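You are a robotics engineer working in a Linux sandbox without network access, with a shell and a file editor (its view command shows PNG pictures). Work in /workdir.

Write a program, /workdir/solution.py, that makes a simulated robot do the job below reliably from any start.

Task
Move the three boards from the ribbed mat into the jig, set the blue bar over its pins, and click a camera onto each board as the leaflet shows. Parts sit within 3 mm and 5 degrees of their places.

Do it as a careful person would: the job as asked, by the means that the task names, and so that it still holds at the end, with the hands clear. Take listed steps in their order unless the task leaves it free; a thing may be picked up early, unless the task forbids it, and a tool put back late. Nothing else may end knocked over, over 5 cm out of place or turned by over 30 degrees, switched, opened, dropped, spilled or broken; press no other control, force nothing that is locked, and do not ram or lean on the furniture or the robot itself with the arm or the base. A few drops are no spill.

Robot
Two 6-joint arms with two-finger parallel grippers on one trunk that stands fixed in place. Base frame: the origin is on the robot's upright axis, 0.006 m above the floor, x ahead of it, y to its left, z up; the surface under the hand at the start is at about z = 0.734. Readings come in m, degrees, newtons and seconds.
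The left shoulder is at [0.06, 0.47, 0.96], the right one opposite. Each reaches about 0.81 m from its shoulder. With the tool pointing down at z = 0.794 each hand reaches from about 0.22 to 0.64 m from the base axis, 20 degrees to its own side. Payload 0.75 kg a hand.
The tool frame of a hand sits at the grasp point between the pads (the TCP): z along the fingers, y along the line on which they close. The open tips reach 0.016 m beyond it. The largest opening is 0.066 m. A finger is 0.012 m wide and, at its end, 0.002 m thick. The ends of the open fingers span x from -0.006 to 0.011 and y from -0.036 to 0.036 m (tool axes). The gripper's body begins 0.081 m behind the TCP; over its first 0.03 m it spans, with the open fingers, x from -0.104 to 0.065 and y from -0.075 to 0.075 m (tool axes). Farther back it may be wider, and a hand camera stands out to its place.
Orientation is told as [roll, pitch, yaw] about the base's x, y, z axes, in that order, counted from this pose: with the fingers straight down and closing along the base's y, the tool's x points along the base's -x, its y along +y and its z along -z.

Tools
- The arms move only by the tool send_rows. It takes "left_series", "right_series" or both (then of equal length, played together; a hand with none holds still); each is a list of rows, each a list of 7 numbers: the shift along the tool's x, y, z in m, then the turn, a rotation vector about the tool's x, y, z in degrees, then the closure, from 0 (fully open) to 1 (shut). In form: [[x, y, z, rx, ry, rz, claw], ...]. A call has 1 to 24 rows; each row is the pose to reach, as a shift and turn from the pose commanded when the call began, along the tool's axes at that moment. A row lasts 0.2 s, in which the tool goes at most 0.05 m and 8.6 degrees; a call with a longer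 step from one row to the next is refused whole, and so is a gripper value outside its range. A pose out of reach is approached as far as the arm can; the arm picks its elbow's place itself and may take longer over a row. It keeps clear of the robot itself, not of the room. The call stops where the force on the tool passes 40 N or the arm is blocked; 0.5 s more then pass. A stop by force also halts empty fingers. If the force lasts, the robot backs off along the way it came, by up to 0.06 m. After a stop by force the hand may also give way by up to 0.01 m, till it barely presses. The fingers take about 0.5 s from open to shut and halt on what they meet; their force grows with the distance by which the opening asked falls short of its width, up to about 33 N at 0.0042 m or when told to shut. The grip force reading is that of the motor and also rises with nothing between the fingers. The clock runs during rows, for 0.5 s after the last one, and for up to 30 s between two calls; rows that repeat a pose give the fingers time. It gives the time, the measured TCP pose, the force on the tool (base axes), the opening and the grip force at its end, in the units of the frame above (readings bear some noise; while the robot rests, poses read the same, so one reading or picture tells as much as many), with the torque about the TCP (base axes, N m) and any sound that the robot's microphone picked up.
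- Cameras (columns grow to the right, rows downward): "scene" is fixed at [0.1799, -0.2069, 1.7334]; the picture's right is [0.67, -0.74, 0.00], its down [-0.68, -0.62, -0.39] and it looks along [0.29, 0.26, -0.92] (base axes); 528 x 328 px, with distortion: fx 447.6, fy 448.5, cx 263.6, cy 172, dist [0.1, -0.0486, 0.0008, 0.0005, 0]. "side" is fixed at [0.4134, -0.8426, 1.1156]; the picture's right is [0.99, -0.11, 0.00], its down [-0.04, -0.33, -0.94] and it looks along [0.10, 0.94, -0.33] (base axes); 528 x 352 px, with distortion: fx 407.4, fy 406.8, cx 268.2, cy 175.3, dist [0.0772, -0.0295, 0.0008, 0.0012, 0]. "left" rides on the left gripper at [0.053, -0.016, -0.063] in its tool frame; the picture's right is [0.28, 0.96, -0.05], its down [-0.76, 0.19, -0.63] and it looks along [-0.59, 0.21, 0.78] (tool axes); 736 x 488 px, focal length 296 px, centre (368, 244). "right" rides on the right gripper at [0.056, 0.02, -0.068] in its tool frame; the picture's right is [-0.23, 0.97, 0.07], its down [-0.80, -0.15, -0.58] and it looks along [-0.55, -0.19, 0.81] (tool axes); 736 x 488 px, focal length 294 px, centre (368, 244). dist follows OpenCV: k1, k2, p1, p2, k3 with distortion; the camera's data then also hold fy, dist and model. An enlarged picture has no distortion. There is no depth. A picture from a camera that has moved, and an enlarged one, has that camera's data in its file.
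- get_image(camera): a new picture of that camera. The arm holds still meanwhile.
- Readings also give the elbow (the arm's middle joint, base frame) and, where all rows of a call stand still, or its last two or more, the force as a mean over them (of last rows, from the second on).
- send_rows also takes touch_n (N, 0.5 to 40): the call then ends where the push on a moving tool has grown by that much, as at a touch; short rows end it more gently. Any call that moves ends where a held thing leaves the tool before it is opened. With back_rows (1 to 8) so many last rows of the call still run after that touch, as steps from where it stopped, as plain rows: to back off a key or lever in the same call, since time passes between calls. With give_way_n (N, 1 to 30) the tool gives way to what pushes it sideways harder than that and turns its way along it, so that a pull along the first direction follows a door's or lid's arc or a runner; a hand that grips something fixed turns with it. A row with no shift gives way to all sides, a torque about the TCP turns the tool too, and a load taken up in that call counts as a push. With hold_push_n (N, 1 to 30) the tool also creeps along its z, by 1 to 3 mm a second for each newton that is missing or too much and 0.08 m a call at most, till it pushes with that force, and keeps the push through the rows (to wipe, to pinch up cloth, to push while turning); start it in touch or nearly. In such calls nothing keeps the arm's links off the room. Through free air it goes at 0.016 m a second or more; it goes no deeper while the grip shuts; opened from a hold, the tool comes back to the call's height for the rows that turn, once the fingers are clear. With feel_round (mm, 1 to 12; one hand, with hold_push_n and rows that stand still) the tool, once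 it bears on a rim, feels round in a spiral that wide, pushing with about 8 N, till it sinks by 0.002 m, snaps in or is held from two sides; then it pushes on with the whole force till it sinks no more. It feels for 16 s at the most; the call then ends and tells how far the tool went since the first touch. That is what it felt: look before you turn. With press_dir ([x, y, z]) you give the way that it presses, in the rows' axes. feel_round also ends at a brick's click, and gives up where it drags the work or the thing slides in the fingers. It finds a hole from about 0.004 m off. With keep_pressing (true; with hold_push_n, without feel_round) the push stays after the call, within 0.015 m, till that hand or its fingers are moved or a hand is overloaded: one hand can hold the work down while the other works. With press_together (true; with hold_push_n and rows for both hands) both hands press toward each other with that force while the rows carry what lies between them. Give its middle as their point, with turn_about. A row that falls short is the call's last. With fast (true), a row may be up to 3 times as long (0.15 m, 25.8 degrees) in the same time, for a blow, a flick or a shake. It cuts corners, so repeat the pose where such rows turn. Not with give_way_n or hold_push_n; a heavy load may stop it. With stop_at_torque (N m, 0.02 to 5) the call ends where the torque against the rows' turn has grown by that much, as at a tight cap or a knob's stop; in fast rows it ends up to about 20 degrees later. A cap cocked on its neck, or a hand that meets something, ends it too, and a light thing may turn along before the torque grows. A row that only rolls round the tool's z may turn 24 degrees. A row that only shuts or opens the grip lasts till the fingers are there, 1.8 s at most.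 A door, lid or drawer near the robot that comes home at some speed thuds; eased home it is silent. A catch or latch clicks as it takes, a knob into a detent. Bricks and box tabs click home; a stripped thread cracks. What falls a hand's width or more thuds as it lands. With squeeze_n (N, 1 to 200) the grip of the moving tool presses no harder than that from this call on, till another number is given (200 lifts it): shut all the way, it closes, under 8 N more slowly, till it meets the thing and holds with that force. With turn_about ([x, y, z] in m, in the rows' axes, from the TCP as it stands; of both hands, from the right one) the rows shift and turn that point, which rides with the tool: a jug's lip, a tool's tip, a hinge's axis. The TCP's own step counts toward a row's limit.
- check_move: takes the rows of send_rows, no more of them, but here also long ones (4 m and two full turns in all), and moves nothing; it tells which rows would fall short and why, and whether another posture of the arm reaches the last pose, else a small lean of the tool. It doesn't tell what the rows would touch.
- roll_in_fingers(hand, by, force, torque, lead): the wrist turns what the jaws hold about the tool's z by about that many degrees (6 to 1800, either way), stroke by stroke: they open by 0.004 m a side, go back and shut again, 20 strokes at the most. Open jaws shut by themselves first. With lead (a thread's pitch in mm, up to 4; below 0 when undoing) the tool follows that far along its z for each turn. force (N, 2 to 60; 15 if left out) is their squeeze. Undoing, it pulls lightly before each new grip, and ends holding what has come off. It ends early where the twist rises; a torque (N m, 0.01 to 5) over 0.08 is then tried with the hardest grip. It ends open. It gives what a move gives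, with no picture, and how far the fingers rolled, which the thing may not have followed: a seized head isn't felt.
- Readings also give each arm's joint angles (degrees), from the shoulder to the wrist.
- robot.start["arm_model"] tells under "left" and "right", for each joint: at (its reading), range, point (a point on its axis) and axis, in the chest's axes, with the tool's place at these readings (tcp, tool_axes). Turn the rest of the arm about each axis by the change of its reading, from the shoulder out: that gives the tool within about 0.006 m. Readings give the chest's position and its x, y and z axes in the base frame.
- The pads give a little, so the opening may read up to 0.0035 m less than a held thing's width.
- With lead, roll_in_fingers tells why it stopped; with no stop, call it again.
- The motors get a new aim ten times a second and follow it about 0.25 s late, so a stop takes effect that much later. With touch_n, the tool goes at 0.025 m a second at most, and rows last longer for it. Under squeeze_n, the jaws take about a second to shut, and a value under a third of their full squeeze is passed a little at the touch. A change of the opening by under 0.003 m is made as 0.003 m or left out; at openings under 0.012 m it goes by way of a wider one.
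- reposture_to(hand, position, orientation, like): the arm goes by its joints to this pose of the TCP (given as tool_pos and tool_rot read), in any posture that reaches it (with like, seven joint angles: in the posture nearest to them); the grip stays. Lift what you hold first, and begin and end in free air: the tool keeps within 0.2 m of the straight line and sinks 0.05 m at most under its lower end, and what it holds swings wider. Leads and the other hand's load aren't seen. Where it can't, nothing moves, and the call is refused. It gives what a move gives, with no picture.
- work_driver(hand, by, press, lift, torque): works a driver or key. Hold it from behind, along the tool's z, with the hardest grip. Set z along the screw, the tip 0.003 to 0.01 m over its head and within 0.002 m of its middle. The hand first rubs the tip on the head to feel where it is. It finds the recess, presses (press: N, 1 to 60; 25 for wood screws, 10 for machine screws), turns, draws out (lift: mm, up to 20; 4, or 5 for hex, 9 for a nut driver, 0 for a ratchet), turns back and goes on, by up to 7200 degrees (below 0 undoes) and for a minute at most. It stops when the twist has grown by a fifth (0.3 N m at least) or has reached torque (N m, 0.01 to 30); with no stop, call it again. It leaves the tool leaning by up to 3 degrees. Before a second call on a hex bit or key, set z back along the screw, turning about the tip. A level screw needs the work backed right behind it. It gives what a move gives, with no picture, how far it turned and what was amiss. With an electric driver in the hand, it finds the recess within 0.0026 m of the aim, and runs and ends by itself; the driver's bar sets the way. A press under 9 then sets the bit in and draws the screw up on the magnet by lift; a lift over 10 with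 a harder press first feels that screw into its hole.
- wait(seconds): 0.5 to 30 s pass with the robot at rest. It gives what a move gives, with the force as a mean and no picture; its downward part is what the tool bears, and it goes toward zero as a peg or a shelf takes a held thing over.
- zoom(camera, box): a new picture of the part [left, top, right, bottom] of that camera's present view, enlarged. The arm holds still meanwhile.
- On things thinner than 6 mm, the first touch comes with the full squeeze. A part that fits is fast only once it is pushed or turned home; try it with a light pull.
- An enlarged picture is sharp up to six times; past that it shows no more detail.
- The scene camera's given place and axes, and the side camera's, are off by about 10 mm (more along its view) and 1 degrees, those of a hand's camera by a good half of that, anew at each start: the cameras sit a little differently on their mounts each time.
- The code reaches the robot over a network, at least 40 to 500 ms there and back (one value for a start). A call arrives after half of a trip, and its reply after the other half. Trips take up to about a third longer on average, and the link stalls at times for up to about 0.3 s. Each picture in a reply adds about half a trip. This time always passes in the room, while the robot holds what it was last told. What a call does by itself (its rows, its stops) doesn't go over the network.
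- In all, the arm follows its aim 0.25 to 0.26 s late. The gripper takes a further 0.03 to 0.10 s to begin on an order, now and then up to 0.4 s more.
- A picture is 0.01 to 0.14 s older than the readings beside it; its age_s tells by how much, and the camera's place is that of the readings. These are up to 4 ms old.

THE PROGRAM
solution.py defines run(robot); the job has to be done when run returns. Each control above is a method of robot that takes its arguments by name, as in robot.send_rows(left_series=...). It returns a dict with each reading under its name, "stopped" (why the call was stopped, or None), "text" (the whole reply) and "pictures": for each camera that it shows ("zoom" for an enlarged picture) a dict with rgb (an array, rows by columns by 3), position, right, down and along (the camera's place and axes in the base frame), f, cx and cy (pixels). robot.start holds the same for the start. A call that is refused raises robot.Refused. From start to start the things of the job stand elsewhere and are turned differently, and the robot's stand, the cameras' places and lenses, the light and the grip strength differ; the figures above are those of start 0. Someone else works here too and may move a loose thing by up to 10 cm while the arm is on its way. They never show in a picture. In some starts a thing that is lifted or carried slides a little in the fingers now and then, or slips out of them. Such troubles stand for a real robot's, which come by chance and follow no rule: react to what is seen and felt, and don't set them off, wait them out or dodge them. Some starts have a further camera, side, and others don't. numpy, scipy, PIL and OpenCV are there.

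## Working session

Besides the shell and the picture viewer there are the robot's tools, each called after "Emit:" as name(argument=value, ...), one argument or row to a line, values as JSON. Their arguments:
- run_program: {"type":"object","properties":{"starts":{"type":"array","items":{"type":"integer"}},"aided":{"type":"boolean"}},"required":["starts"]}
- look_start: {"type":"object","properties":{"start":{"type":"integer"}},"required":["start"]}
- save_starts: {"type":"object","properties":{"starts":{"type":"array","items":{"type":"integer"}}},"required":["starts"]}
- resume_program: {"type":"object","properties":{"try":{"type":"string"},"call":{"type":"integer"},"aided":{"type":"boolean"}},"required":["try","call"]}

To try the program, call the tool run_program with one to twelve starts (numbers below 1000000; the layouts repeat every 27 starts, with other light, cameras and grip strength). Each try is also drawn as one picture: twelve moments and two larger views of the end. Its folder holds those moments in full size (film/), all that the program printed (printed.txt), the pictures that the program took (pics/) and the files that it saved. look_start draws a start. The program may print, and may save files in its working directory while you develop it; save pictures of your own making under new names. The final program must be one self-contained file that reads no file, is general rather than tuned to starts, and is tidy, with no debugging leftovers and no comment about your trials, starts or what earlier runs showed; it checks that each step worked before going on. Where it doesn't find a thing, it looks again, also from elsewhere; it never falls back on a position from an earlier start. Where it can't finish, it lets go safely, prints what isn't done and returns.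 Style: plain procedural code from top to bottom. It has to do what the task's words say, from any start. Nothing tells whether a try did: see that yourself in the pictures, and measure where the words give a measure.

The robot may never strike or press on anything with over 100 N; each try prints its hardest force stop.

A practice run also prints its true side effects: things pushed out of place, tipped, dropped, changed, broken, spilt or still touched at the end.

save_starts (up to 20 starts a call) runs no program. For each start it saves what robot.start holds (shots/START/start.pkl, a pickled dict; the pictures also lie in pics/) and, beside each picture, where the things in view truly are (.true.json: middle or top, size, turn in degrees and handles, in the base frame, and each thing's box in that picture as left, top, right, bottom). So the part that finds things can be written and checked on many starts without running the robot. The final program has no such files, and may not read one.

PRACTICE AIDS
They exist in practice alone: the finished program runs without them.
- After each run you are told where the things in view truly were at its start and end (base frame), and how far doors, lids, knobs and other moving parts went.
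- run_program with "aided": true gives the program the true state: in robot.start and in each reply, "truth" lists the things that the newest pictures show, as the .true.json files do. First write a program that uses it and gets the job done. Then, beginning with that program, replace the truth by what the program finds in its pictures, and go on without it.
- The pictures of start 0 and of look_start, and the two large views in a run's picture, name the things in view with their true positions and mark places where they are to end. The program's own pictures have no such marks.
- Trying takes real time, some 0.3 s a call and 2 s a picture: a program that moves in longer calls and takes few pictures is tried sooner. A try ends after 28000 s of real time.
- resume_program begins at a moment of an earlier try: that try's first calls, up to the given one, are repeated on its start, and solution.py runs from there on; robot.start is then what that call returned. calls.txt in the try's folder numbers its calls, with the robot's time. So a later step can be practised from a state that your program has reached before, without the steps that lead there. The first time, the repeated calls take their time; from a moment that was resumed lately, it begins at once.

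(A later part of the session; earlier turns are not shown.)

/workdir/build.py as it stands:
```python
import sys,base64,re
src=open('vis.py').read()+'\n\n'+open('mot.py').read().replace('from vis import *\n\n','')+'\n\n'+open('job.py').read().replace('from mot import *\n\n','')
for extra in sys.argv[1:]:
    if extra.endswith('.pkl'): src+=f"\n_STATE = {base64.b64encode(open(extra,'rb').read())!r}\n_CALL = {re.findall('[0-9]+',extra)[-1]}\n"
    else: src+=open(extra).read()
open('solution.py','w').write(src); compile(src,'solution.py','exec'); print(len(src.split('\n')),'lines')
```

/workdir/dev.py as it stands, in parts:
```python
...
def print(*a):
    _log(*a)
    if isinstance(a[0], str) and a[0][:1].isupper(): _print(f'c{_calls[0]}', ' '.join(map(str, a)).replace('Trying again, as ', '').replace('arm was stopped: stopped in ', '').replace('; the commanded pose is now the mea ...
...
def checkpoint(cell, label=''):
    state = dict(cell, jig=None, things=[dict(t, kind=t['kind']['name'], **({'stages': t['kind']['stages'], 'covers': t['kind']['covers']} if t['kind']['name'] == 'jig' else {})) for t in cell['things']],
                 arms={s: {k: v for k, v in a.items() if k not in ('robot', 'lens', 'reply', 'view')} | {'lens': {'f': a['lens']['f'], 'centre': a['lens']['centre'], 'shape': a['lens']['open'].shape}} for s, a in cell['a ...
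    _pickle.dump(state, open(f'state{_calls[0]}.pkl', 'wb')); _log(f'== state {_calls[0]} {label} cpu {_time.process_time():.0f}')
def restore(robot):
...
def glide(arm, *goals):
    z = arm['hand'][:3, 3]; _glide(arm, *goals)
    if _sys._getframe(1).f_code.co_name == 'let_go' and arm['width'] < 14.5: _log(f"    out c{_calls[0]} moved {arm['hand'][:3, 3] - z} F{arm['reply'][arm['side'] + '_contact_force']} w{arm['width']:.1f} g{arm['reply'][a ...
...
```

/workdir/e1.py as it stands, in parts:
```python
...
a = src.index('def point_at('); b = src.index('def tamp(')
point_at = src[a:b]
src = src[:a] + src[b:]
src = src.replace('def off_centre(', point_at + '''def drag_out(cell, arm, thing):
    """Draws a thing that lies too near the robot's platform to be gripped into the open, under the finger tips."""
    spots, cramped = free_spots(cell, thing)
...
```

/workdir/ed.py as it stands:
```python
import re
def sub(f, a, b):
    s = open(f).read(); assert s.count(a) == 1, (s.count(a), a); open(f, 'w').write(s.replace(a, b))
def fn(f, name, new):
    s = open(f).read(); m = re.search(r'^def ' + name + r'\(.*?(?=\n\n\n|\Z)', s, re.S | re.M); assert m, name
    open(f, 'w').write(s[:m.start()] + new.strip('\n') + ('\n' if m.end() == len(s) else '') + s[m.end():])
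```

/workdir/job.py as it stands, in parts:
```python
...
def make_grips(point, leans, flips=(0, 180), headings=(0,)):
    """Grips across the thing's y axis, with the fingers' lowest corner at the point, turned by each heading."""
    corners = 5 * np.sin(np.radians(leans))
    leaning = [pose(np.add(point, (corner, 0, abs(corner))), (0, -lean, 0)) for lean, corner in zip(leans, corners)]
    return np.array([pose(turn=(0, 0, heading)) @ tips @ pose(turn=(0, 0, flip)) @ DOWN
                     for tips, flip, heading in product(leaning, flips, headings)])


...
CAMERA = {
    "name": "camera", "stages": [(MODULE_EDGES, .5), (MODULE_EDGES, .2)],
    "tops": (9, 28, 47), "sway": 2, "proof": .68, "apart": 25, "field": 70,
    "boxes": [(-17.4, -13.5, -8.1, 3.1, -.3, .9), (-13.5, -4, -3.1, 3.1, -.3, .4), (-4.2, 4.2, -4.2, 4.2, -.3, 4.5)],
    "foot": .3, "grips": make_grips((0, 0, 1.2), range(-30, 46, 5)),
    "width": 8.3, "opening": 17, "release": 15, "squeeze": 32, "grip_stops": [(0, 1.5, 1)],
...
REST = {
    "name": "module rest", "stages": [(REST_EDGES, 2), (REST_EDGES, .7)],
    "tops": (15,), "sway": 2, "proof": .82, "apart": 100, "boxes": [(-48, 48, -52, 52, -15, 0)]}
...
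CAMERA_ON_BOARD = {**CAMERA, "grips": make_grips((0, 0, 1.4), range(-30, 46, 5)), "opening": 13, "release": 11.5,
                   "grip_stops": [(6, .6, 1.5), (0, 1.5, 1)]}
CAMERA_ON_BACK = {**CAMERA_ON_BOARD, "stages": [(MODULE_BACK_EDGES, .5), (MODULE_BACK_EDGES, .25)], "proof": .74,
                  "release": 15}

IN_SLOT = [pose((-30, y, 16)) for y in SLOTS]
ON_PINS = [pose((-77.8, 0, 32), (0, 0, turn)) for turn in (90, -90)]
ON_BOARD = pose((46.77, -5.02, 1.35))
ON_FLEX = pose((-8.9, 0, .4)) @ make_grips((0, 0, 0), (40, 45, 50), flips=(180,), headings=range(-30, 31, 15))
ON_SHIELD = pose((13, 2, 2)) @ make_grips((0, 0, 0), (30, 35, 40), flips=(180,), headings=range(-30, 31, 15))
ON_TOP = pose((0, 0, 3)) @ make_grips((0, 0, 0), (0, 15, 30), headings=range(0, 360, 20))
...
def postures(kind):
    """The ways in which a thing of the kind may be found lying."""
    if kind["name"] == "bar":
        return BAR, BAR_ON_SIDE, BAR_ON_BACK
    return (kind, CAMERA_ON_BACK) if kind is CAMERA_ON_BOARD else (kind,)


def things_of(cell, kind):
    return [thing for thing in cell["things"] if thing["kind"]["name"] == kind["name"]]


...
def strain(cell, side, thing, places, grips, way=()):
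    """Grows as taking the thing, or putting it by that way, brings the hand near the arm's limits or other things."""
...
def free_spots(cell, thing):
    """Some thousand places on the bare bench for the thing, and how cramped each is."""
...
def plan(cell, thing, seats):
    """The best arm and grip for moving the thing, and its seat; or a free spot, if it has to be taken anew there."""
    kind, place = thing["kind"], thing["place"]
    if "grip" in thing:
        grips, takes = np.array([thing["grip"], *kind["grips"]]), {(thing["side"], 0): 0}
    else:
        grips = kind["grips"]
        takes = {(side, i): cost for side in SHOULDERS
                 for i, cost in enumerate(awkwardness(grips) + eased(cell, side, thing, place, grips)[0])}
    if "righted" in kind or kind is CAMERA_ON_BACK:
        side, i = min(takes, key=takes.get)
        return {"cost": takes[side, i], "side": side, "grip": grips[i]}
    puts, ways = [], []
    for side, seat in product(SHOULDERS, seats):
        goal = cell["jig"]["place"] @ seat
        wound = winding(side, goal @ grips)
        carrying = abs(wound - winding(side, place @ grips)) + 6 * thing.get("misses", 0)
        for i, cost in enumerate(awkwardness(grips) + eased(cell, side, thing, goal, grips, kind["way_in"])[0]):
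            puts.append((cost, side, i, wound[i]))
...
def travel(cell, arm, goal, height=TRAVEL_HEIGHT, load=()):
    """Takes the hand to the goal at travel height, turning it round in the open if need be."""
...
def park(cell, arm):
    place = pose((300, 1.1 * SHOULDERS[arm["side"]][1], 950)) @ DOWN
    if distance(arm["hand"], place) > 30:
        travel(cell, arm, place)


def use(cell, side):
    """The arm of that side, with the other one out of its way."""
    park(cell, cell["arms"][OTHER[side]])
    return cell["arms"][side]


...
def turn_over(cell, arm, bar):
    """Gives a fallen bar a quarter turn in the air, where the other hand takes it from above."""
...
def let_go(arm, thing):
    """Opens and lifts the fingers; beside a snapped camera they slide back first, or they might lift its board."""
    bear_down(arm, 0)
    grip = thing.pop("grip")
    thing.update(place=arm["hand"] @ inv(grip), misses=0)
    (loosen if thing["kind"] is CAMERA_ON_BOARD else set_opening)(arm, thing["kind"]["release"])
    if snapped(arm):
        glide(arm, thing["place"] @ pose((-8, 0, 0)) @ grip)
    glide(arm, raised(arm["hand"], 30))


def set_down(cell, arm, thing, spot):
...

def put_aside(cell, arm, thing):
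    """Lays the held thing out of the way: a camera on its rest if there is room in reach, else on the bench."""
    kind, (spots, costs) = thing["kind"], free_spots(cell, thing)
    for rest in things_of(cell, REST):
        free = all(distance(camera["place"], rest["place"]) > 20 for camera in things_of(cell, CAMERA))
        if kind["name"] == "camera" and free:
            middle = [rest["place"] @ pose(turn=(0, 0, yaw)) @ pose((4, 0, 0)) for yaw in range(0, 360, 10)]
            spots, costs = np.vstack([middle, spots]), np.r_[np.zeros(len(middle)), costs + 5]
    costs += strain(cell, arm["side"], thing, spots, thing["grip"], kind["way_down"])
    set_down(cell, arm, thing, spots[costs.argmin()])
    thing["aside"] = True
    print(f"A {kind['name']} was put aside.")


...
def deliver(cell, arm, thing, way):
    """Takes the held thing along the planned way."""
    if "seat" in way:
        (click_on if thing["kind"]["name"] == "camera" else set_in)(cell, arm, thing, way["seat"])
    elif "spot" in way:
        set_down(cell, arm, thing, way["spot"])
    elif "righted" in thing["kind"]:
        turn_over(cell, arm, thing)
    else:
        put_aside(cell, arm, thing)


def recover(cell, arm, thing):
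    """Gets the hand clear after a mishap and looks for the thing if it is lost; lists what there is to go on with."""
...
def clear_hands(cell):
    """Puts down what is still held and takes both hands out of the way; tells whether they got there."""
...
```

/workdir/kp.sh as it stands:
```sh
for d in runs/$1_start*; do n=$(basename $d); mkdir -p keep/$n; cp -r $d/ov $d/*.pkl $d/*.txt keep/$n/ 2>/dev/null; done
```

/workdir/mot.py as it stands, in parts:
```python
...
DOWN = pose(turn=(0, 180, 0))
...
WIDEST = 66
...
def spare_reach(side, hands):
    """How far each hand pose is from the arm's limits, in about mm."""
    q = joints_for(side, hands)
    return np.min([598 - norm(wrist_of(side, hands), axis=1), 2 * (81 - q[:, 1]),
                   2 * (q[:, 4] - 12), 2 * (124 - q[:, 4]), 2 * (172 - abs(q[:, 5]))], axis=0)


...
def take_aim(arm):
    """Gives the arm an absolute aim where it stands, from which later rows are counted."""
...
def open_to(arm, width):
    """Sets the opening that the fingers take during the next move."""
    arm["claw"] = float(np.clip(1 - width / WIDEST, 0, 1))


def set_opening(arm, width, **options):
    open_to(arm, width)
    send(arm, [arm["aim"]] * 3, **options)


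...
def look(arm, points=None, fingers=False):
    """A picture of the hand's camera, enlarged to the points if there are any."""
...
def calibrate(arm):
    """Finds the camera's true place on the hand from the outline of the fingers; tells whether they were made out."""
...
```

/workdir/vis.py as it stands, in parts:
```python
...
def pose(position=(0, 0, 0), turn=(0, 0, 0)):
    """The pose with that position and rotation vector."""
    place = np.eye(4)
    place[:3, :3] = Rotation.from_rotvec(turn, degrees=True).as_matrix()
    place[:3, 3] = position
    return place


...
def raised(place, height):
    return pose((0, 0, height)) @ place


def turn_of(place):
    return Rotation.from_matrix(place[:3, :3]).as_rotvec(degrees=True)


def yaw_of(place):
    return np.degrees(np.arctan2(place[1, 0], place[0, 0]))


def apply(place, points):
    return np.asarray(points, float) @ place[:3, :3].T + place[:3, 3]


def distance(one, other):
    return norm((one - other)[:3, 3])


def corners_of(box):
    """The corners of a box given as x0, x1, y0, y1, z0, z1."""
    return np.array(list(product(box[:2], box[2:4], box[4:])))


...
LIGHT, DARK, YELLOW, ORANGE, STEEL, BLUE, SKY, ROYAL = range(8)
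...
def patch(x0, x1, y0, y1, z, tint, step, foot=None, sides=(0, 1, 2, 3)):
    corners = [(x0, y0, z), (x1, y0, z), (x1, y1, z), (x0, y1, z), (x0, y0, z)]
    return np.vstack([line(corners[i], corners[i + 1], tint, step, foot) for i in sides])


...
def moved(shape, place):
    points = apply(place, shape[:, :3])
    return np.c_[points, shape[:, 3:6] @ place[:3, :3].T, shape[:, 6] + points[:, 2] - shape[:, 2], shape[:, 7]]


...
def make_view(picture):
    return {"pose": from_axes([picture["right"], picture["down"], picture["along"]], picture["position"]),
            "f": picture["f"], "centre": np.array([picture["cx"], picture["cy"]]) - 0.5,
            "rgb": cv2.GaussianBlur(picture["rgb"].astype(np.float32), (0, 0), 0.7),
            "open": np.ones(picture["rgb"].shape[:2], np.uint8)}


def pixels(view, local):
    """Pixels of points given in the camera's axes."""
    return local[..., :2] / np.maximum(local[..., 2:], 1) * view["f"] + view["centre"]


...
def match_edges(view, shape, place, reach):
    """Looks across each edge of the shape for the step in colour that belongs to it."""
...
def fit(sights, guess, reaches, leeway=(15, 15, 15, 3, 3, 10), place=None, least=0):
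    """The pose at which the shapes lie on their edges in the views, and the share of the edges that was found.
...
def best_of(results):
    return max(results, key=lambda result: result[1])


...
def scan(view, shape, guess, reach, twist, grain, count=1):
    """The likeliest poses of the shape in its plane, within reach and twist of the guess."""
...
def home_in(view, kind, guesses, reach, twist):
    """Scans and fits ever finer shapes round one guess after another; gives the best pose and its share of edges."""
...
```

View /workdir/v/a.png

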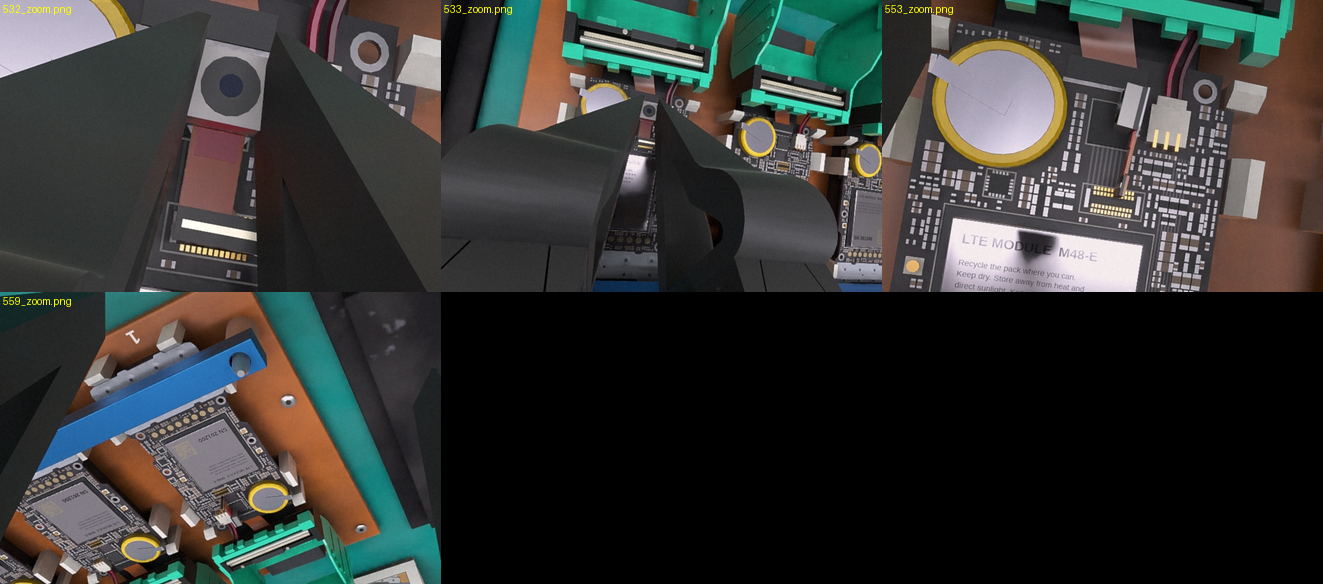

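```bash
cd /workdir; sed -n 54,100p vis.py; grep -n -A12 "^MODULE_EDGES" vis.py; ls keep/back keep/search | head -30; cat runs/128_start2017/pics/603_zoom.json | tr -d ' \n' | cut -c1-600
```

```text
# ---------------------------------------------------------------- shapes of the things
# A shape is a list of edge samples: point, direction, height of the foot below it, tint.
# The tint is the change of colour met when crossing the edge from its right to its left.

TINTS = np.float32([(.4, .4, .4), (-.4, -.4, -.4), (.5, .5, -1), (1, 0, -1),
                    (-1, 0, 1), (0, -1, 1), (0, -.2, 1), (.4, -.9, 1)])
LIGHT, DARK, YELLOW, ORANGE, STEEL, BLUE, SKY, ROYAL = range(8)


def line(start, end, tint, step, foot=None):
    start, end = np.array(start, float), np.array(end, float)
    count = max(1, int(norm(end - start) / step))
    points = start + (end - start) * np.arange(1, count + 1)[:, None] / (count + 1)
    feet = points[:, 2] if foot is None else np.full(count, foot)
    return np.c_[points, np.tile((end - start) / norm(end - start), (count, 1)), feet, np.full(count, tint)]


def path(corners, tint, step):
    return np.vstack([line(start, end, tint, step) for start, end in zip(corners, corners[1:])])


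def patch(x0, x1, y0, y1, z, tint, step, foot=None, sides=(0, 1, 2, 3)):
    corners = [(x0, y0, z), (x1, y0, z), (x1, y1, z), (x0, y1, z), (x0, y0, z)]
    return np.vstack([line(corners[i], corners[i + 1], tint, step, foot) for i in sides])


def disc(x, y, z, radius, tint, count, foot=None):
    angles = np.arange(count) * 2 * np.pi / count
    return np.array([(x + radius * cos, y + radius * sin, z, -sin, cos, 0, z if foot is None else foot, tint)
                     for cos, sin in zip(np.cos(angles), np.sin(angles))])


def white_frame(x0, x1, y0, y1, step):
    """A thin white line round a part on the board."""
    return np.vstack([patch(x0 - out, x1 + out, y0 - out, y1 + out, 0, tint, step)
                      for out, tint in ((.24, LIGHT), (-.24, DARK))])


def moved(shape, place):
    points = apply(place, shape[:, :3])
    return np.c_[points, shape[:, 3:6] @ place[:3, :3].T, shape[:, 6] + points[:, 2] - shape[:, 2], shape[:, 7]]


def chamfered(face, crest, back):
    return (face, 0), (face, 16.2), (crest, 20.5), (back, 20.5), (back, 0)

129:MODULE_EDGES = np.vstack([
130-    disc(0, 0, 4.44, 3.27, DARK, 36, foot=4), disc(0, 0, 4.44, 1.33, BLUE, 12),
131-    patch(-15.86, -14.91, -7.4, 2.37, .79, LIGHT, .45), patch(-13.3, -5, -3.02, 3.02, .26, ORANGE, .6, sides=(0, 2)),
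132-    line((-7.53, 2.3, .37), (-7.53, -2.3, .37), BLUE, .6),
133-    line((-13.5, -2.8, .79), (-13.5, 2.8, .79), STEEL, .6, foot=.26)])
134-MODULE_BACK_EDGES = np.vstack([
135-    patch(-3.5, 4.2, -4.2, 4.2, 4.44, LIGHT, .6, sides=(0, 1, 2)),
136-    path([(x, y, 4.44) for x, y in ((-5.05, 3), (-6.7, 1.8), (-6.7, -1.8), (-5.05, -3))], STEEL, .4),
137-    path([(x, y, 4.15) for x, y in ((-6, 3), (-13.5, 3), (-13.5, 8), (-17.45, 8), (-17.45, -3), (-6, -3))],
138-         ORANGE, .6)])
139-# The jig's x runs along the slots, away from the pins; z = 0 is the top of its plate.
140-SLOTS = (92, 0, -92)
141-JIG_EDGES = np.vstack(
keep/back:
443_zoom.json
443_zoom.png
448_zoom.json
448_zoom.png
449_zoom.json
449_zoom.png
451_zoom.json
451_zoom.png
452_zoom.json
452_zoom.png
454_zoom.json
454_zoom.png
455_zoom.json
455_zoom.png
459_zoom.json
459_zoom.png
460_zoom.json
460_zoom.png

keep/search:
a391.json
a391.png
a393.json
a393.png
a395.json
a395.png
a397.json
a397.png
a399.json
{"position":[0.3463,-0.165,0.9623],"right":[-0.4564,0.8898,0.0049],"down":[0.7294,0.371,0.5748],"along":[0.5096,0.2659,-0.8183],"f":521.4,"cx":410.8,"cy":408.9,"age_s":0.026}
```

```bash
cd /workdir && python - <<'EOF'
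import cv2, json, glob, numpy as np
from vis import *
def load(f):
    p=json.load(open(f[:-4]+'.json')); p['rgb']=cv2.imread(f)[...,::-1]; return p
out=[]
for pt,rng in (((393,-238,737),range(603,628)),((568,-6,760),range(553,585))):
    row=[]
    for n in rng:
        f=f'keep/128_start2017/pics/{n}_zoom.png'
        if not glob.glob(f): continue
        p=load(f); v=make_view(p); loc=apply(inv(v['pose']),pt); u=pixels(v,loc); h,w=p['rgb'].shape[:2]
        if not(0<u[0]<w and 0<u[1]<h): continue
        s=200/(56*v['f']/loc[2]); M=np.array([[s,0,100-s*u[0]],[0,s,100-s*u[1]]])
        im=cv2.warpAffine(p['rgb'],M,(200,200),flags=cv2.INTER_CUBIC).copy(); cv2.putText(im,str(n),(2,12),0,.45,(255,255,0),1); row.append(im)
    row=row[:6]; row+= [np.zeros((200,200,3),np.uint8)]*(6-len(row)); out.append(np.hstack(row))
cv2.imwrite('v/a.png',np.vstack(out)[...,::-1])
EOF
```

```text
(no output)
```

View /workdir/v/a.png

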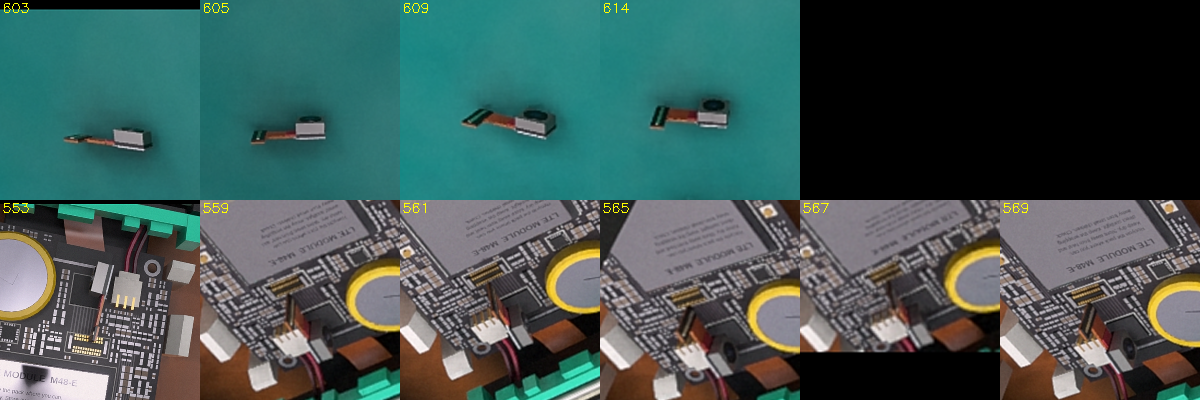

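```bash
cd /workdir && grep "state.*camera" keep/127_start1126/log.txt | head -1 && cat > adopt.py <<'EOF'


def adopt(robot):
    """state from another start of the same layout: fresh lenses and mounts"""
    cell = restore(robot)
    for side, a in cell["arms"].items():
        a["lens"] = make_view(robot.get_image(camera=side)["pictures"][side])
        a["mount"] = inv(a["hand"]) @ a["lens"]["pose"]; a["heard"] = ""
        take_aim(a); open_to(a, WIDEST); set_opening(a, WIDEST); park(cell, a); calibrate(a)
    cell["things"] = [t for t in cell["things"] if t["kind"]["name"] != "camera"]
    return cell
EOF
cat adopt.py > x_side.py && cat >> x_side.py <<'EOF'


def _run(robot):
    cell = adopt(robot); checkpoint(cell, 'adopted'); views = []
    for side, pt, yaw, combos in (("right", (393, -238, 738), 46, [(0, 0), (0, 180), (0, 60), (0, -60), (25, 20), (25, 160)]), ("left", (568, -6, 762), -6, [(35, 180), (45, 180), (35, 150), (35, 210), (35, 0)])):
        arm = use(cell, side)
        for lean, flip in combos:
            for h in (70, 22):
                hand = raised(pose(pt, (0, 0, yaw)) @ pose(turn=(0, -lean, 0)) @ pose(turn=(0, 0, flip)) @ DOWN, h)
                if spare_reach(side, hand[None])[0] < -25: print('Skip', lean, flip, h); continue
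                if h == 70: travel(cell, arm, raised(hand, 10))
                glide(arm, hand)
                v = look(arm, np.add(pt, corners_of((-24, 24, -24, 24, -3, 3)))); v['tag'] = (side, lean, flip, h); v['rgb'] = v['rgb'].astype(np.float16); views.append(v)
    _pickle.dump(views, open('views.pkl', 'wb'))
    clear_hands(cell)
EOF
python build.py dev.py keep/127_start1126/$(grep "state.*camera" keep/127_start1126/log.txt | head -1 | awk '{print "state"$3".pkl"}') x_side.py
```

```text
== state 340 camera cpu 77
1751 lines
```

Emit:
resume_program(
  try="128_start2017",
  call=545,
)

```text
start 2017: the program ran to its end; ended at 1469 s after 88 calls; force stops 0; side effects: none; picture: runs/129_start2017/film.png
truly, at the start (base frame, m): terminal board middle [0.577, 0.315, 0.75], turned 63.0 degrees; terminal board middle [0.566, 0.224, 0.75], turned 82.0 degrees; terminal board middle [0.567, 0.12, 0.75], turned -86.0 degrees; hold-down bar middle [0.298, -0.053, 0.739], turned 36.0 degrees; scanner camera module middle [0.551, -0.269, 0.748], turned -108.0 degrees; scanner camera module middle [0.538, -0.314, 0.748], turned -78.0 degrees; scanner camera module middle [0.603, -0.282, 0.748], turned -102.0 degrees; scanner camera module middle [0.592, -0.328, 0.748], turned 76.0 degrees; second receipt printer middle [0.471, 0.238, 0.755], turned to -12.9 degrees (shut 0.0, open 40.0); module rest middle [0.573, -0.297, 0.738], turned -103.0 degrees
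truly, at the end (base frame, m): terminal board middle [0.519, -0.08, 0.754], turned -96.0 degrees; terminal board middle [0.509, -0.172, 0.754], turned -96.0 degrees; terminal board middle [0.528, 0.012, 0.754], turned -96.0 degrees; hold-down bar middle [0.471, -0.076, 0.764], turned 84.0 degrees; scanner camera module middle [0.551, -0.269, 0.748], turned -108.0 degrees; scanner camera module middle [0.57, 0.0, 0.762], turned 49.0 degrees; scanner camera module middle [0.603, -0.282, 0.748], turned -102.0 degrees; scanner camera module middle [0.393, -0.238, 0.737], turned -44.0 degrees; module rest middle [0.573, -0.297, 0.738], turned -103.0 degrees
truly, parts that move: second receipt printer turns from 0 (shut) to 40 (open) degrees: -12.9 at the start, -85 to 1.3 on the way, -0 at the end; first receipt printer turns from 0 (shut) to 40 (open) degrees: -12.9 at the start, -85 to 1.4 on the way, -0 at the end; third receipt printer turns from 0 (shut) to 40 (open) degrees: -0 at the start, -85 to -0 on the way, -0 at the end
real 108 cpu 3
```

```bash
cd /workdir; sh kp.sh 129; cp runs/129_start2017/views.pkl keep/side_views.pkl; ls keep/129_start2017; cat keep/129_start2017/log.txt; python - <<'EOF'
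import cv2, pickle, numpy as np
from vis import *
vs=pickle.load(open('keep/side_views.pkl','rb')); ims=[]
for i,v in enumerate(vs):
    if v['tag'][3]!=22: continue
    pt=(393,-238,738) if v['tag'][0]=='right' else (570,-3,762)
    loc=apply(inv(v['pose']),pt); u=pixels(v,loc); s=300/(44*v['f']/loc[2]); M=np.array([[s,0,150-s*u[0]],[0,s,150-s*u[1]]])
    im=cv2.warpAffine(np.uint8(v['rgb']),M,(300,300)); cv2.putText(im,f"{i} {v['tag'][1:3]}",(2,12),0,.45,(255,255,0),1); ims.append(im)
ims+=[ims[0]*0]*(12-len(ims))
cv2.imwrite('v/a.png',np.vstack([np.hstack(ims[i:i+4]) for i in (0,4,8)])[...,::-1])
EOF
```

```text
calls.txt
log.txt
moves.pkl
ov
printed.txt
state352.pkl
views.pkl
calibrate q0.99
calibrate q0.99
== state 352 adopted cpu 2
```

View /workdir/v/a.png

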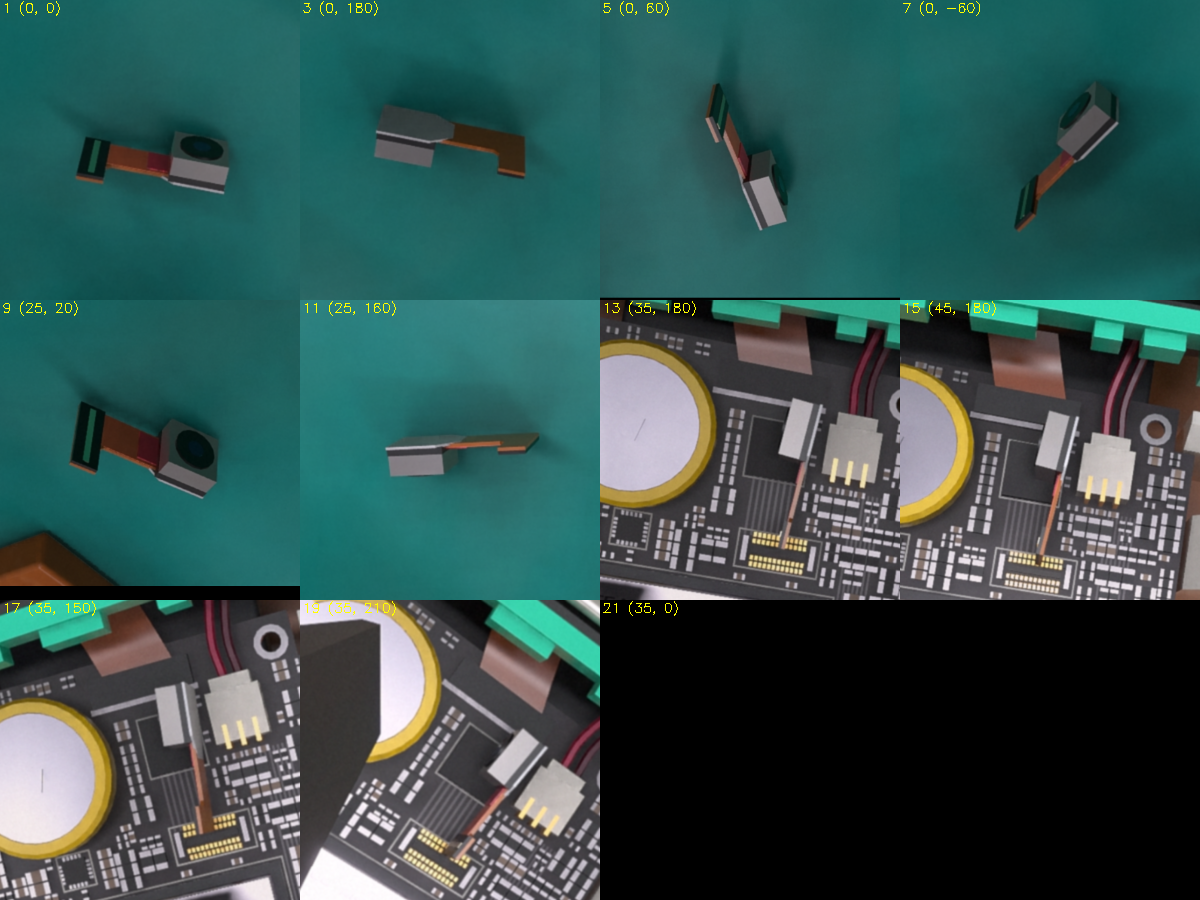

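```bash
cd /workdir && cp vis.py vis_128.py && cp mot.py mot_128.py && cat > e3.py <<'EOF'
from ed import sub, fn
sub('vis.py', '''def chamfered(''', '''def module_side(facing, plug_top, pitch):
    """A camera on its side, its lens facing that way along y; lying on its plug, it is pitched."""
    strips = [(-4.15, 4.15, -1.05, 2, 8.3, 8.3, LIGHT, range(4)), (-4.15, 4.15, -2.05, -1.05, 8.3, 8.3, DARK, (0, 2)),
              (-13.5, -6.7, -2.1, -1.75, 7.2, 1.1, ORANGE, (0, 2)),
              (-17.4, -13.5, -2.1, -1.75, plug_top, plug_top, ORANGE, (0, 2))]
    edges = [patch(x0, x1, *sorted((facing * y0, facing * y1)), top, tint, .4, foot, sides)
             for x0, x1, y0, y1, top, foot, tint, sides in strips]
    return moved(np.vstack(edges), pose((4.15, 0, 0), (0, pitch, 0)) @ pose((-4.15, 0, 0)))


def chamfered(''')
sub('vis.py', '''# The jig's x runs along''', '''MODULE_SIDE_EDGES = {1: module_side(1, 12.2, 0), -1: module_side(-1, 7.2, 12.5)}
# The jig's x runs along''')
sub('job.py', '''                  "release": 15}

''', '''                  "release": 15}
# A camera on its side is stood on the bench; the hand leaves it by "way_out", so that a finger tips it upright.
CAMERAS_ON_SIDE = [{**CAMERA, "stages": [(edges, .5), (edges, .25)], "proof": .74, "width": 5, "squeeze": 15,
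                    "grips": make_grips((0, 0, 4), range(-30, 46, 5)), "opening": 14, "release": 12,
                    "way_out": pose((0, -15 * facing, 7))} for facing, edges in MODULE_SIDE_EDGES.items()]

''')
sub('job.py', '''(kind, CAMERA_ON_BACK) if kind is CAMERA_ON_BOARD''', '''(kind, CAMERA_ON_BACK, *CAMERAS_ON_SIDE) if kind is CAMERA_ON_BOARD''')
sub('job.py', '''    if "righted" in kind or kind is CAMERA_ON_BACK:
''', '''    if "righted" in kind or "way_out" in kind or kind is CAMERA_ON_BACK:
''')
sub('job.py', '''        glide(arm, thing["place"] @ pose((-8, 0, 0)) @ grip)
''', '''        glide(arm, thing["place"] @ pose((-8, 0, 0)) @ grip)
    elif "way_out" in thing["kind"]:
        glide(arm, thing["place"] @ thing["kind"]["way_out"] @ grip)
''')
fn('job.py', 'put_aside', '''
def put_down(cell, arm, thing, favoured=()):
    """Sets the held thing down where the arm can do so with ease: at a favoured place, else on the bare bench."""
    spots, costs = free_spots(cell, thing)
    spots, costs = np.array([*favoured, *spots]), np.r_[np.zeros(len(favoured)), costs + 5]
    costs += strain(cell, arm["side"], thing, spots, thing["grip"], thing["kind"]["way_down"])
    set_down(cell, arm, thing, spots[costs.argmin()])


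def put_aside(cell, arm, thing):
    """Lays the held thing out of the way; a camera goes back to its rest if the middle of that is free."""
    name, favoured = thing["kind"]["name"], []
    for rest in things_of(cell, REST):
        if name == "camera" and all(distance(other["place"], rest["place"]) > 20 for other in things_of(cell, CAMERA)):
            favoured = [rest["place"] @ pose(turn=(0, 0, yaw)) @ pose((4, 0, 0)) for yaw in range(0, 360, 10)]
    put_down(cell, arm, thing, favoured)
    thing["aside"] = True
    print(f"A {name} was put aside.")
''')
sub('job.py', '''        turn_over(cell, arm, thing)
    else:
''', '''        turn_over(cell, arm, thing)
    elif "way_out" in thing["kind"]:
        put_down(cell, arm, thing)
        thing["kind"] = CAMERA
    else:
''')
EOF
python e3.py; cat > t_side.py <<'EOF'
import pickle
from job import *
np.set_printoptions(suppress=True, precision=1)
vs=pickle.load(open('keep/side_views.pkl','rb')); ims=[]
for i,v in enumerate(vs[:20]):
    v['rgb']=np.float32(v['rgb'])
    right=v['tag'][0]=='right'; g=pose((397,-233,733),(0,0,46)) if right else pose((574,-5,757),(0,0,-6))
    res=[]
    for k in CAMERAS_ON_SIDE:
        res.append(home_in(v,k,[g,g@pose(turn=(0,0,180))],22,10))
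    j=0 if right else 1; p,s=res[j]
    print(i,v['tag'],f'{s:.2f} other {res[1-j][1]:.2f}',p[:3,3],turn_of(inv(g)@p))
    if i%2:
        im=np.uint8(v['rgb']); loc=apply(inv(v['pose'])@p,(-6,0,5)); u=pixels(v,loc); sc=220/(28*v['f']/loc[2]); M=np.array([[sc,0,110-sc*u[0]],[0,sc,110-sc*u[1]]])
        im=cv2.warpAffine(im,M,(220,220))
        pts,e,a,f=match_edges(v,CAMERAS_ON_SIDE[j]['stages'][-1][0],p,.25); at=pixels(v,apply(inv(v['pose'])@p,pts)); good=f&(abs(((at-e)*a).sum(1))<1.5)
        for (x,y),gd in zip(at*sc+M[:,2],good): cv2.circle(im,(int(x*8),int(y*8)),7,(0,255,0) if gd else (255,0,255),-1,16,3)
        ims.append(im)
cv2.imwrite('v/a.png',np.vstack([np.hstack(ims[i:i+5]) for i in (0,5)])[...,::-1])
EOF
python t_side.py
```

```text
0 ('right', 0, 0, 70) 0.36 other 0.26 [ 397.3 -230.5  714.6] [  4.3   0.3 -19.9]
1 ('right', 0, 0, 22) 0.32 other 0.32 [ 385.6 -236.4  741.5] [  4.9   2.8 -19.3]
2 ('right', 0, 180, 70) 0.08 other 0.07 [ 393.7 -232.2  733.4] [  -0.1   -0.  -178.9]
3 ('right', 0, 180, 22) 0.16 other 0.08 [ 388.3 -229.7  733. ] [  0.1   0.1 158.7]
4 ('right', 0, 60, 70) 0.18 other 0.17 [ 388.3 -229.1  733.2] [  0.2  -0.1 157.3]
5 ('right', 0, 60, 22) 0.29 other 0.16 [ 396.8 -256.6  748.7] [  -5.4   -0.2 -147.8]
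6 ('right', 0, -60, 70) 0.09 other 0.10 [ 391.4 -226.3  733.4] [  -0.    -0.  -176.2]
7 ('right', 0, -60, 22) 0.08 other 0.16 [ 391.5 -234.7  732.5] [ 0.   0.  -4.4]
8 ('right', 25, 20, 70) 0.37 other 0.27 [ 397.2 -250.6  734.5] [  6.8  10.2 171.6]
9 ('right', 25, 20, 22) 0.38 other 0.42 [ 391.9 -255.2  737.5] [  0.5   7.1 170.6]
10 ('right', 25, 160, 70) 0.06 other 0.16 [ 390.9 -236.1  732.8] [-0.   0.  -2.7]
11 ('right', 25, 160, 22) 0.18 other 0.15 [ 392.  -230.7  734.5] [  0.1  -0.1 159.4]
12 ('left', 35, 180, 70) 0.45 other 0.90 [571.2 -12.3 754.8] [-0.7  0.1 -6.3]
13 ('left', 35, 180, 22) 0.49 other 0.87 [567.5   0.2 776.4] [ 0.1 -0.9  0.8]
14 ('left', 45, 180, 70) 0.45 other 0.80 [560.3 -25.3 751. ] [   0.4   -8.4 -178.4]
15 ('left', 45, 180, 22) 0.44 other 0.82 [566.7  -6.9 757.7] [ 0.3  0.4 -6.2]
16 ('left', 35, 150, 70) 0.64 other 0.90 [575.7 -10.9 756. ] [  0.4   0.2 175.1]
17 ('left', 35, 150, 22) 0.64 other 0.89 [575.2  -8.4 755.8] [  0.5   0.4 174.8]
18 ('left', 35, 210, 70) 0.56 other 0.39 [573.3 -19.3 747.1] [-1.5 -0.2 -5. ]
19 ('left', 35, 210, 22) 0.52 other 0.38 [571.4 -14.8 754.5] [ 4.2 -0.2 -6. ]
```

View /workdir/v/a.png

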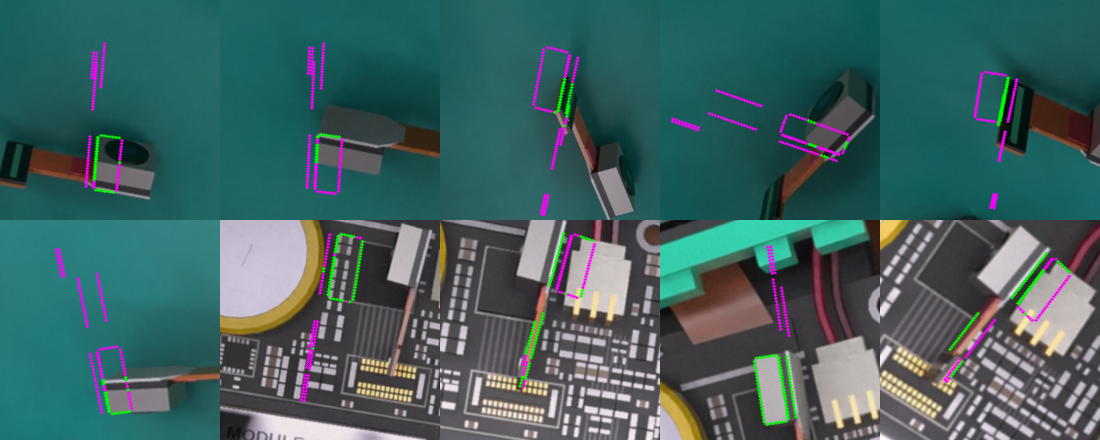

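```bash
cd /workdir && sed -i 's/(0,0,46))/(0,0,-44))/; s/j=0 if right else 1/j=0/' t_side.py && python t_side.py | cut -c1-90 | sed -n '1,12p;19,20p'; cat > t_side2.py <<'EOF'
import json, glob, sys, time
from job import *
np.set_printoptions(suppress=True, precision=0)
def load(f):
    p=json.load(open(f[:-4]+'.json')); p['rgb']=cv2.imread(f)[...,::-1]; return make_view(p)
for run,rng,bench in (('128_start2017',[*range(559,582),*range(603,620)],730),('128_start2016',range(620,642),746)):
    for n in rng:
        f=f'keep/{run}/pics/{n}_zoom.png'
        if not glob.glob(f): continue
        v=load(f); h,w=v['open'].shape; ray=v['pose'][:3,:3]@np.r_[np.array([w,h])/2-v['centre'],v['f']]; c=v['pose'][:3,3]+ray*(bench+15-v['pose'][2,3])/ray[2]
        if v['f']>1200: continue
        out=[]; t=time.time()
        for j,k in enumerate(CAMERAS_ON_SIDE):
            best=[]
            for top in (2,25,44):
                shape,grain=k['stages'][0]
                for g in scan(v,shape,pose((*c[:2],bench+top)),70,180,grain,4):
                    best.append(fit([(v,shape)],g,grain*np.array([6,4,3,2,1.4,1]),(40,40,20,4,4,15)))
            p,s=best_of(best); out.append(f'{s:.2f} {p[:3,3]} {yaw_of(p):.0f}')
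        print(run[-4:],n,' | '.join(out),f'{time.time()-t:.0f}s')
EOF
python t_side2.py
```

```text
0 ('right', 0, 0, 70) 0.84 other 0.64 [ 391.5 -230.7  732.7] [  0.2   0.7 155. ]
1 ('right', 0, 0, 22) 0.89 other 0.62 [ 391.2 -230.8  732.5] [  0.2   0.4 155.1]
2 ('right', 0, 180, 70) 0.51 other 0.17 [ 390.  -232.5  731. ] [  0.8  -0.3 -25.5]
3 ('right', 0, 180, 22) 0.51 other 0.45 [ 389.4 -232.4  731.2] [  1.   -0.4 -25.4]
4 ('right', 0, 60, 70) 0.54 other 0.38 [ 390.1 -230.7  731.1] [ -0.1   0.1 -25.4]
5 ('right', 0, 60, 22) 0.56 other 0.24 [ 389.7 -230.5  731.3] [ -0.2   0.1 -25.5]
6 ('right', 0, -60, 70) 0.52 other 0.58 [ 391.2 -231.4  732.1] [  0.1   0.3 -25.4]
7 ('right', 0, -60, 22) 0.53 other 0.60 [ 391.1 -231.9  731.5] [ -0.1   0.3 -25.4]
8 ('right', 25, 20, 70) 0.92 other 0.61 [ 390.5 -231.8  733.3] [ -0.4   0.2 154.7]
9 ('right', 25, 20, 22) 0.92 other 0.58 [ 390.3 -232.8  732.8] [ -0.6  -0.1 154.8]
10 ('right', 25, 160, 70) 0.51 other 0.64 [ 389.3 -232.5  730.9] [  0.2   0.2 -25.6]
11 ('right', 25, 160, 22) 0.84 other 0.64 [ 390.  -233.3  730.3] [  0.2  -2.2 154.6]
18 ('left', 35, 210, 70) 0.39 other 0.56 [574.1 -13.7 758.3] [-0.7 -0.5 -8.8]
19 ('left', 35, 210, 22) 0.38 other 0.52 [572.4 -11.7 759.6] [-0.9  3.7 -9.7]
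2017 559 0.93 [573.  -2. 768.] -7 | 0.77 [556. -13. 758.] -85 2s
2017 561 0.86 [577.  -5. 759.] -7 | 0.73 [ 558. -115.  749.] -87 2s
2017 565 0.58 [598.  31. 736.] 142 | 0.61 [604.  22. 775.] -78 2s
2017 567 0.67 [444. -38. 787.] 89 | 0.66 [447. -42. 780.] -88 2s
2017 569 0.92 [581.  -6. 764.] -7 | 0.72 [653. -48. 723.] -75 2s
2017 571 0.73 [498. -68. 752.] 88 | 0.68 [509. -72. 741.] 83 2s
2017 574 0.75 [509.  21. 752.] 87 | 0.69 [522.  16. 731.] 86 2s
2017 576 0.91 [580.  -7. 760.] -6 | 0.68 [ 664. -131.  714.] -76 2s
2017 578 0.55 [606.  31. 777.] 91 | 0.58 [598.  28. 786.] -78 2s
2017 603 0.67 [ 452. -100.  762.] 85 | 0.73 [454. -97. 758.] -93 2s
2017 605 0.94 [ 400. -233.  725.] 112 | 0.59 [ 471. -176.  732.] 81 2s
2017 607 0.68 [457. -11. 769.] 85 | 0.73 [464.  -4. 756.] -91 2s
2017 609 0.94 [ 395. -228.  730.] 113 | 0.44 [ 393. -224.  734.] 111 2s
2017 612 0.67 [511. -71. 732.] 80 | 0.72 [513. -71. 724.] -89 2s
2017 614 0.55 [ 383. -235.  754.] 104 | 0.36 [ 382. -240.  756.] 135 2s
2017 616 0.31 [ 402. -135.  775.] 90 | 0.23 [300.   0. 777.] -66 2s
2017 618 0.60 [ 496. -186.  734.] -97 | 0.76 [ 564. -170.  716.] 84 2s
2016 622 0.63 [ 582. -336.  751.] -96 | 0.60 [ 564. -307.  788.] 176 2s
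2016 624 0.43 [ 618. -380.  747.] -14 | 0.49 [ 610. -425.  758.] -6 2s
2016 626 0.63 [ 538. -192.  750.] -8 | 0.67 [ 581. -225.  756.] 79 2s
2016 628 0.73 [ 524. -300.  761.] 84 | 0.62 [ 472. -292.  786.] -87 2s
2016 630 0.58 [ 619. -353.  799.] 167 | 0.76 [ 589. -325.  833.] -90 2s
2016 632 0.45 [ 501. -356.  756.] -100 | 0.44 [ 496. -354.  766.] 84 2s
2016 634 0.68 [ 543. -197.  751.] -14 | 0.64 [ 476. -202.  785.] -86 2s
2016 636 0.71 [ 682. -416.  811.] 82 | 0.77 [ 684. -387.  812.] -86 2s
2016 638 0.68 [ 598. -223.  818.] 80 | 0.62 [ 608. -252.  796.] -88 2s
```

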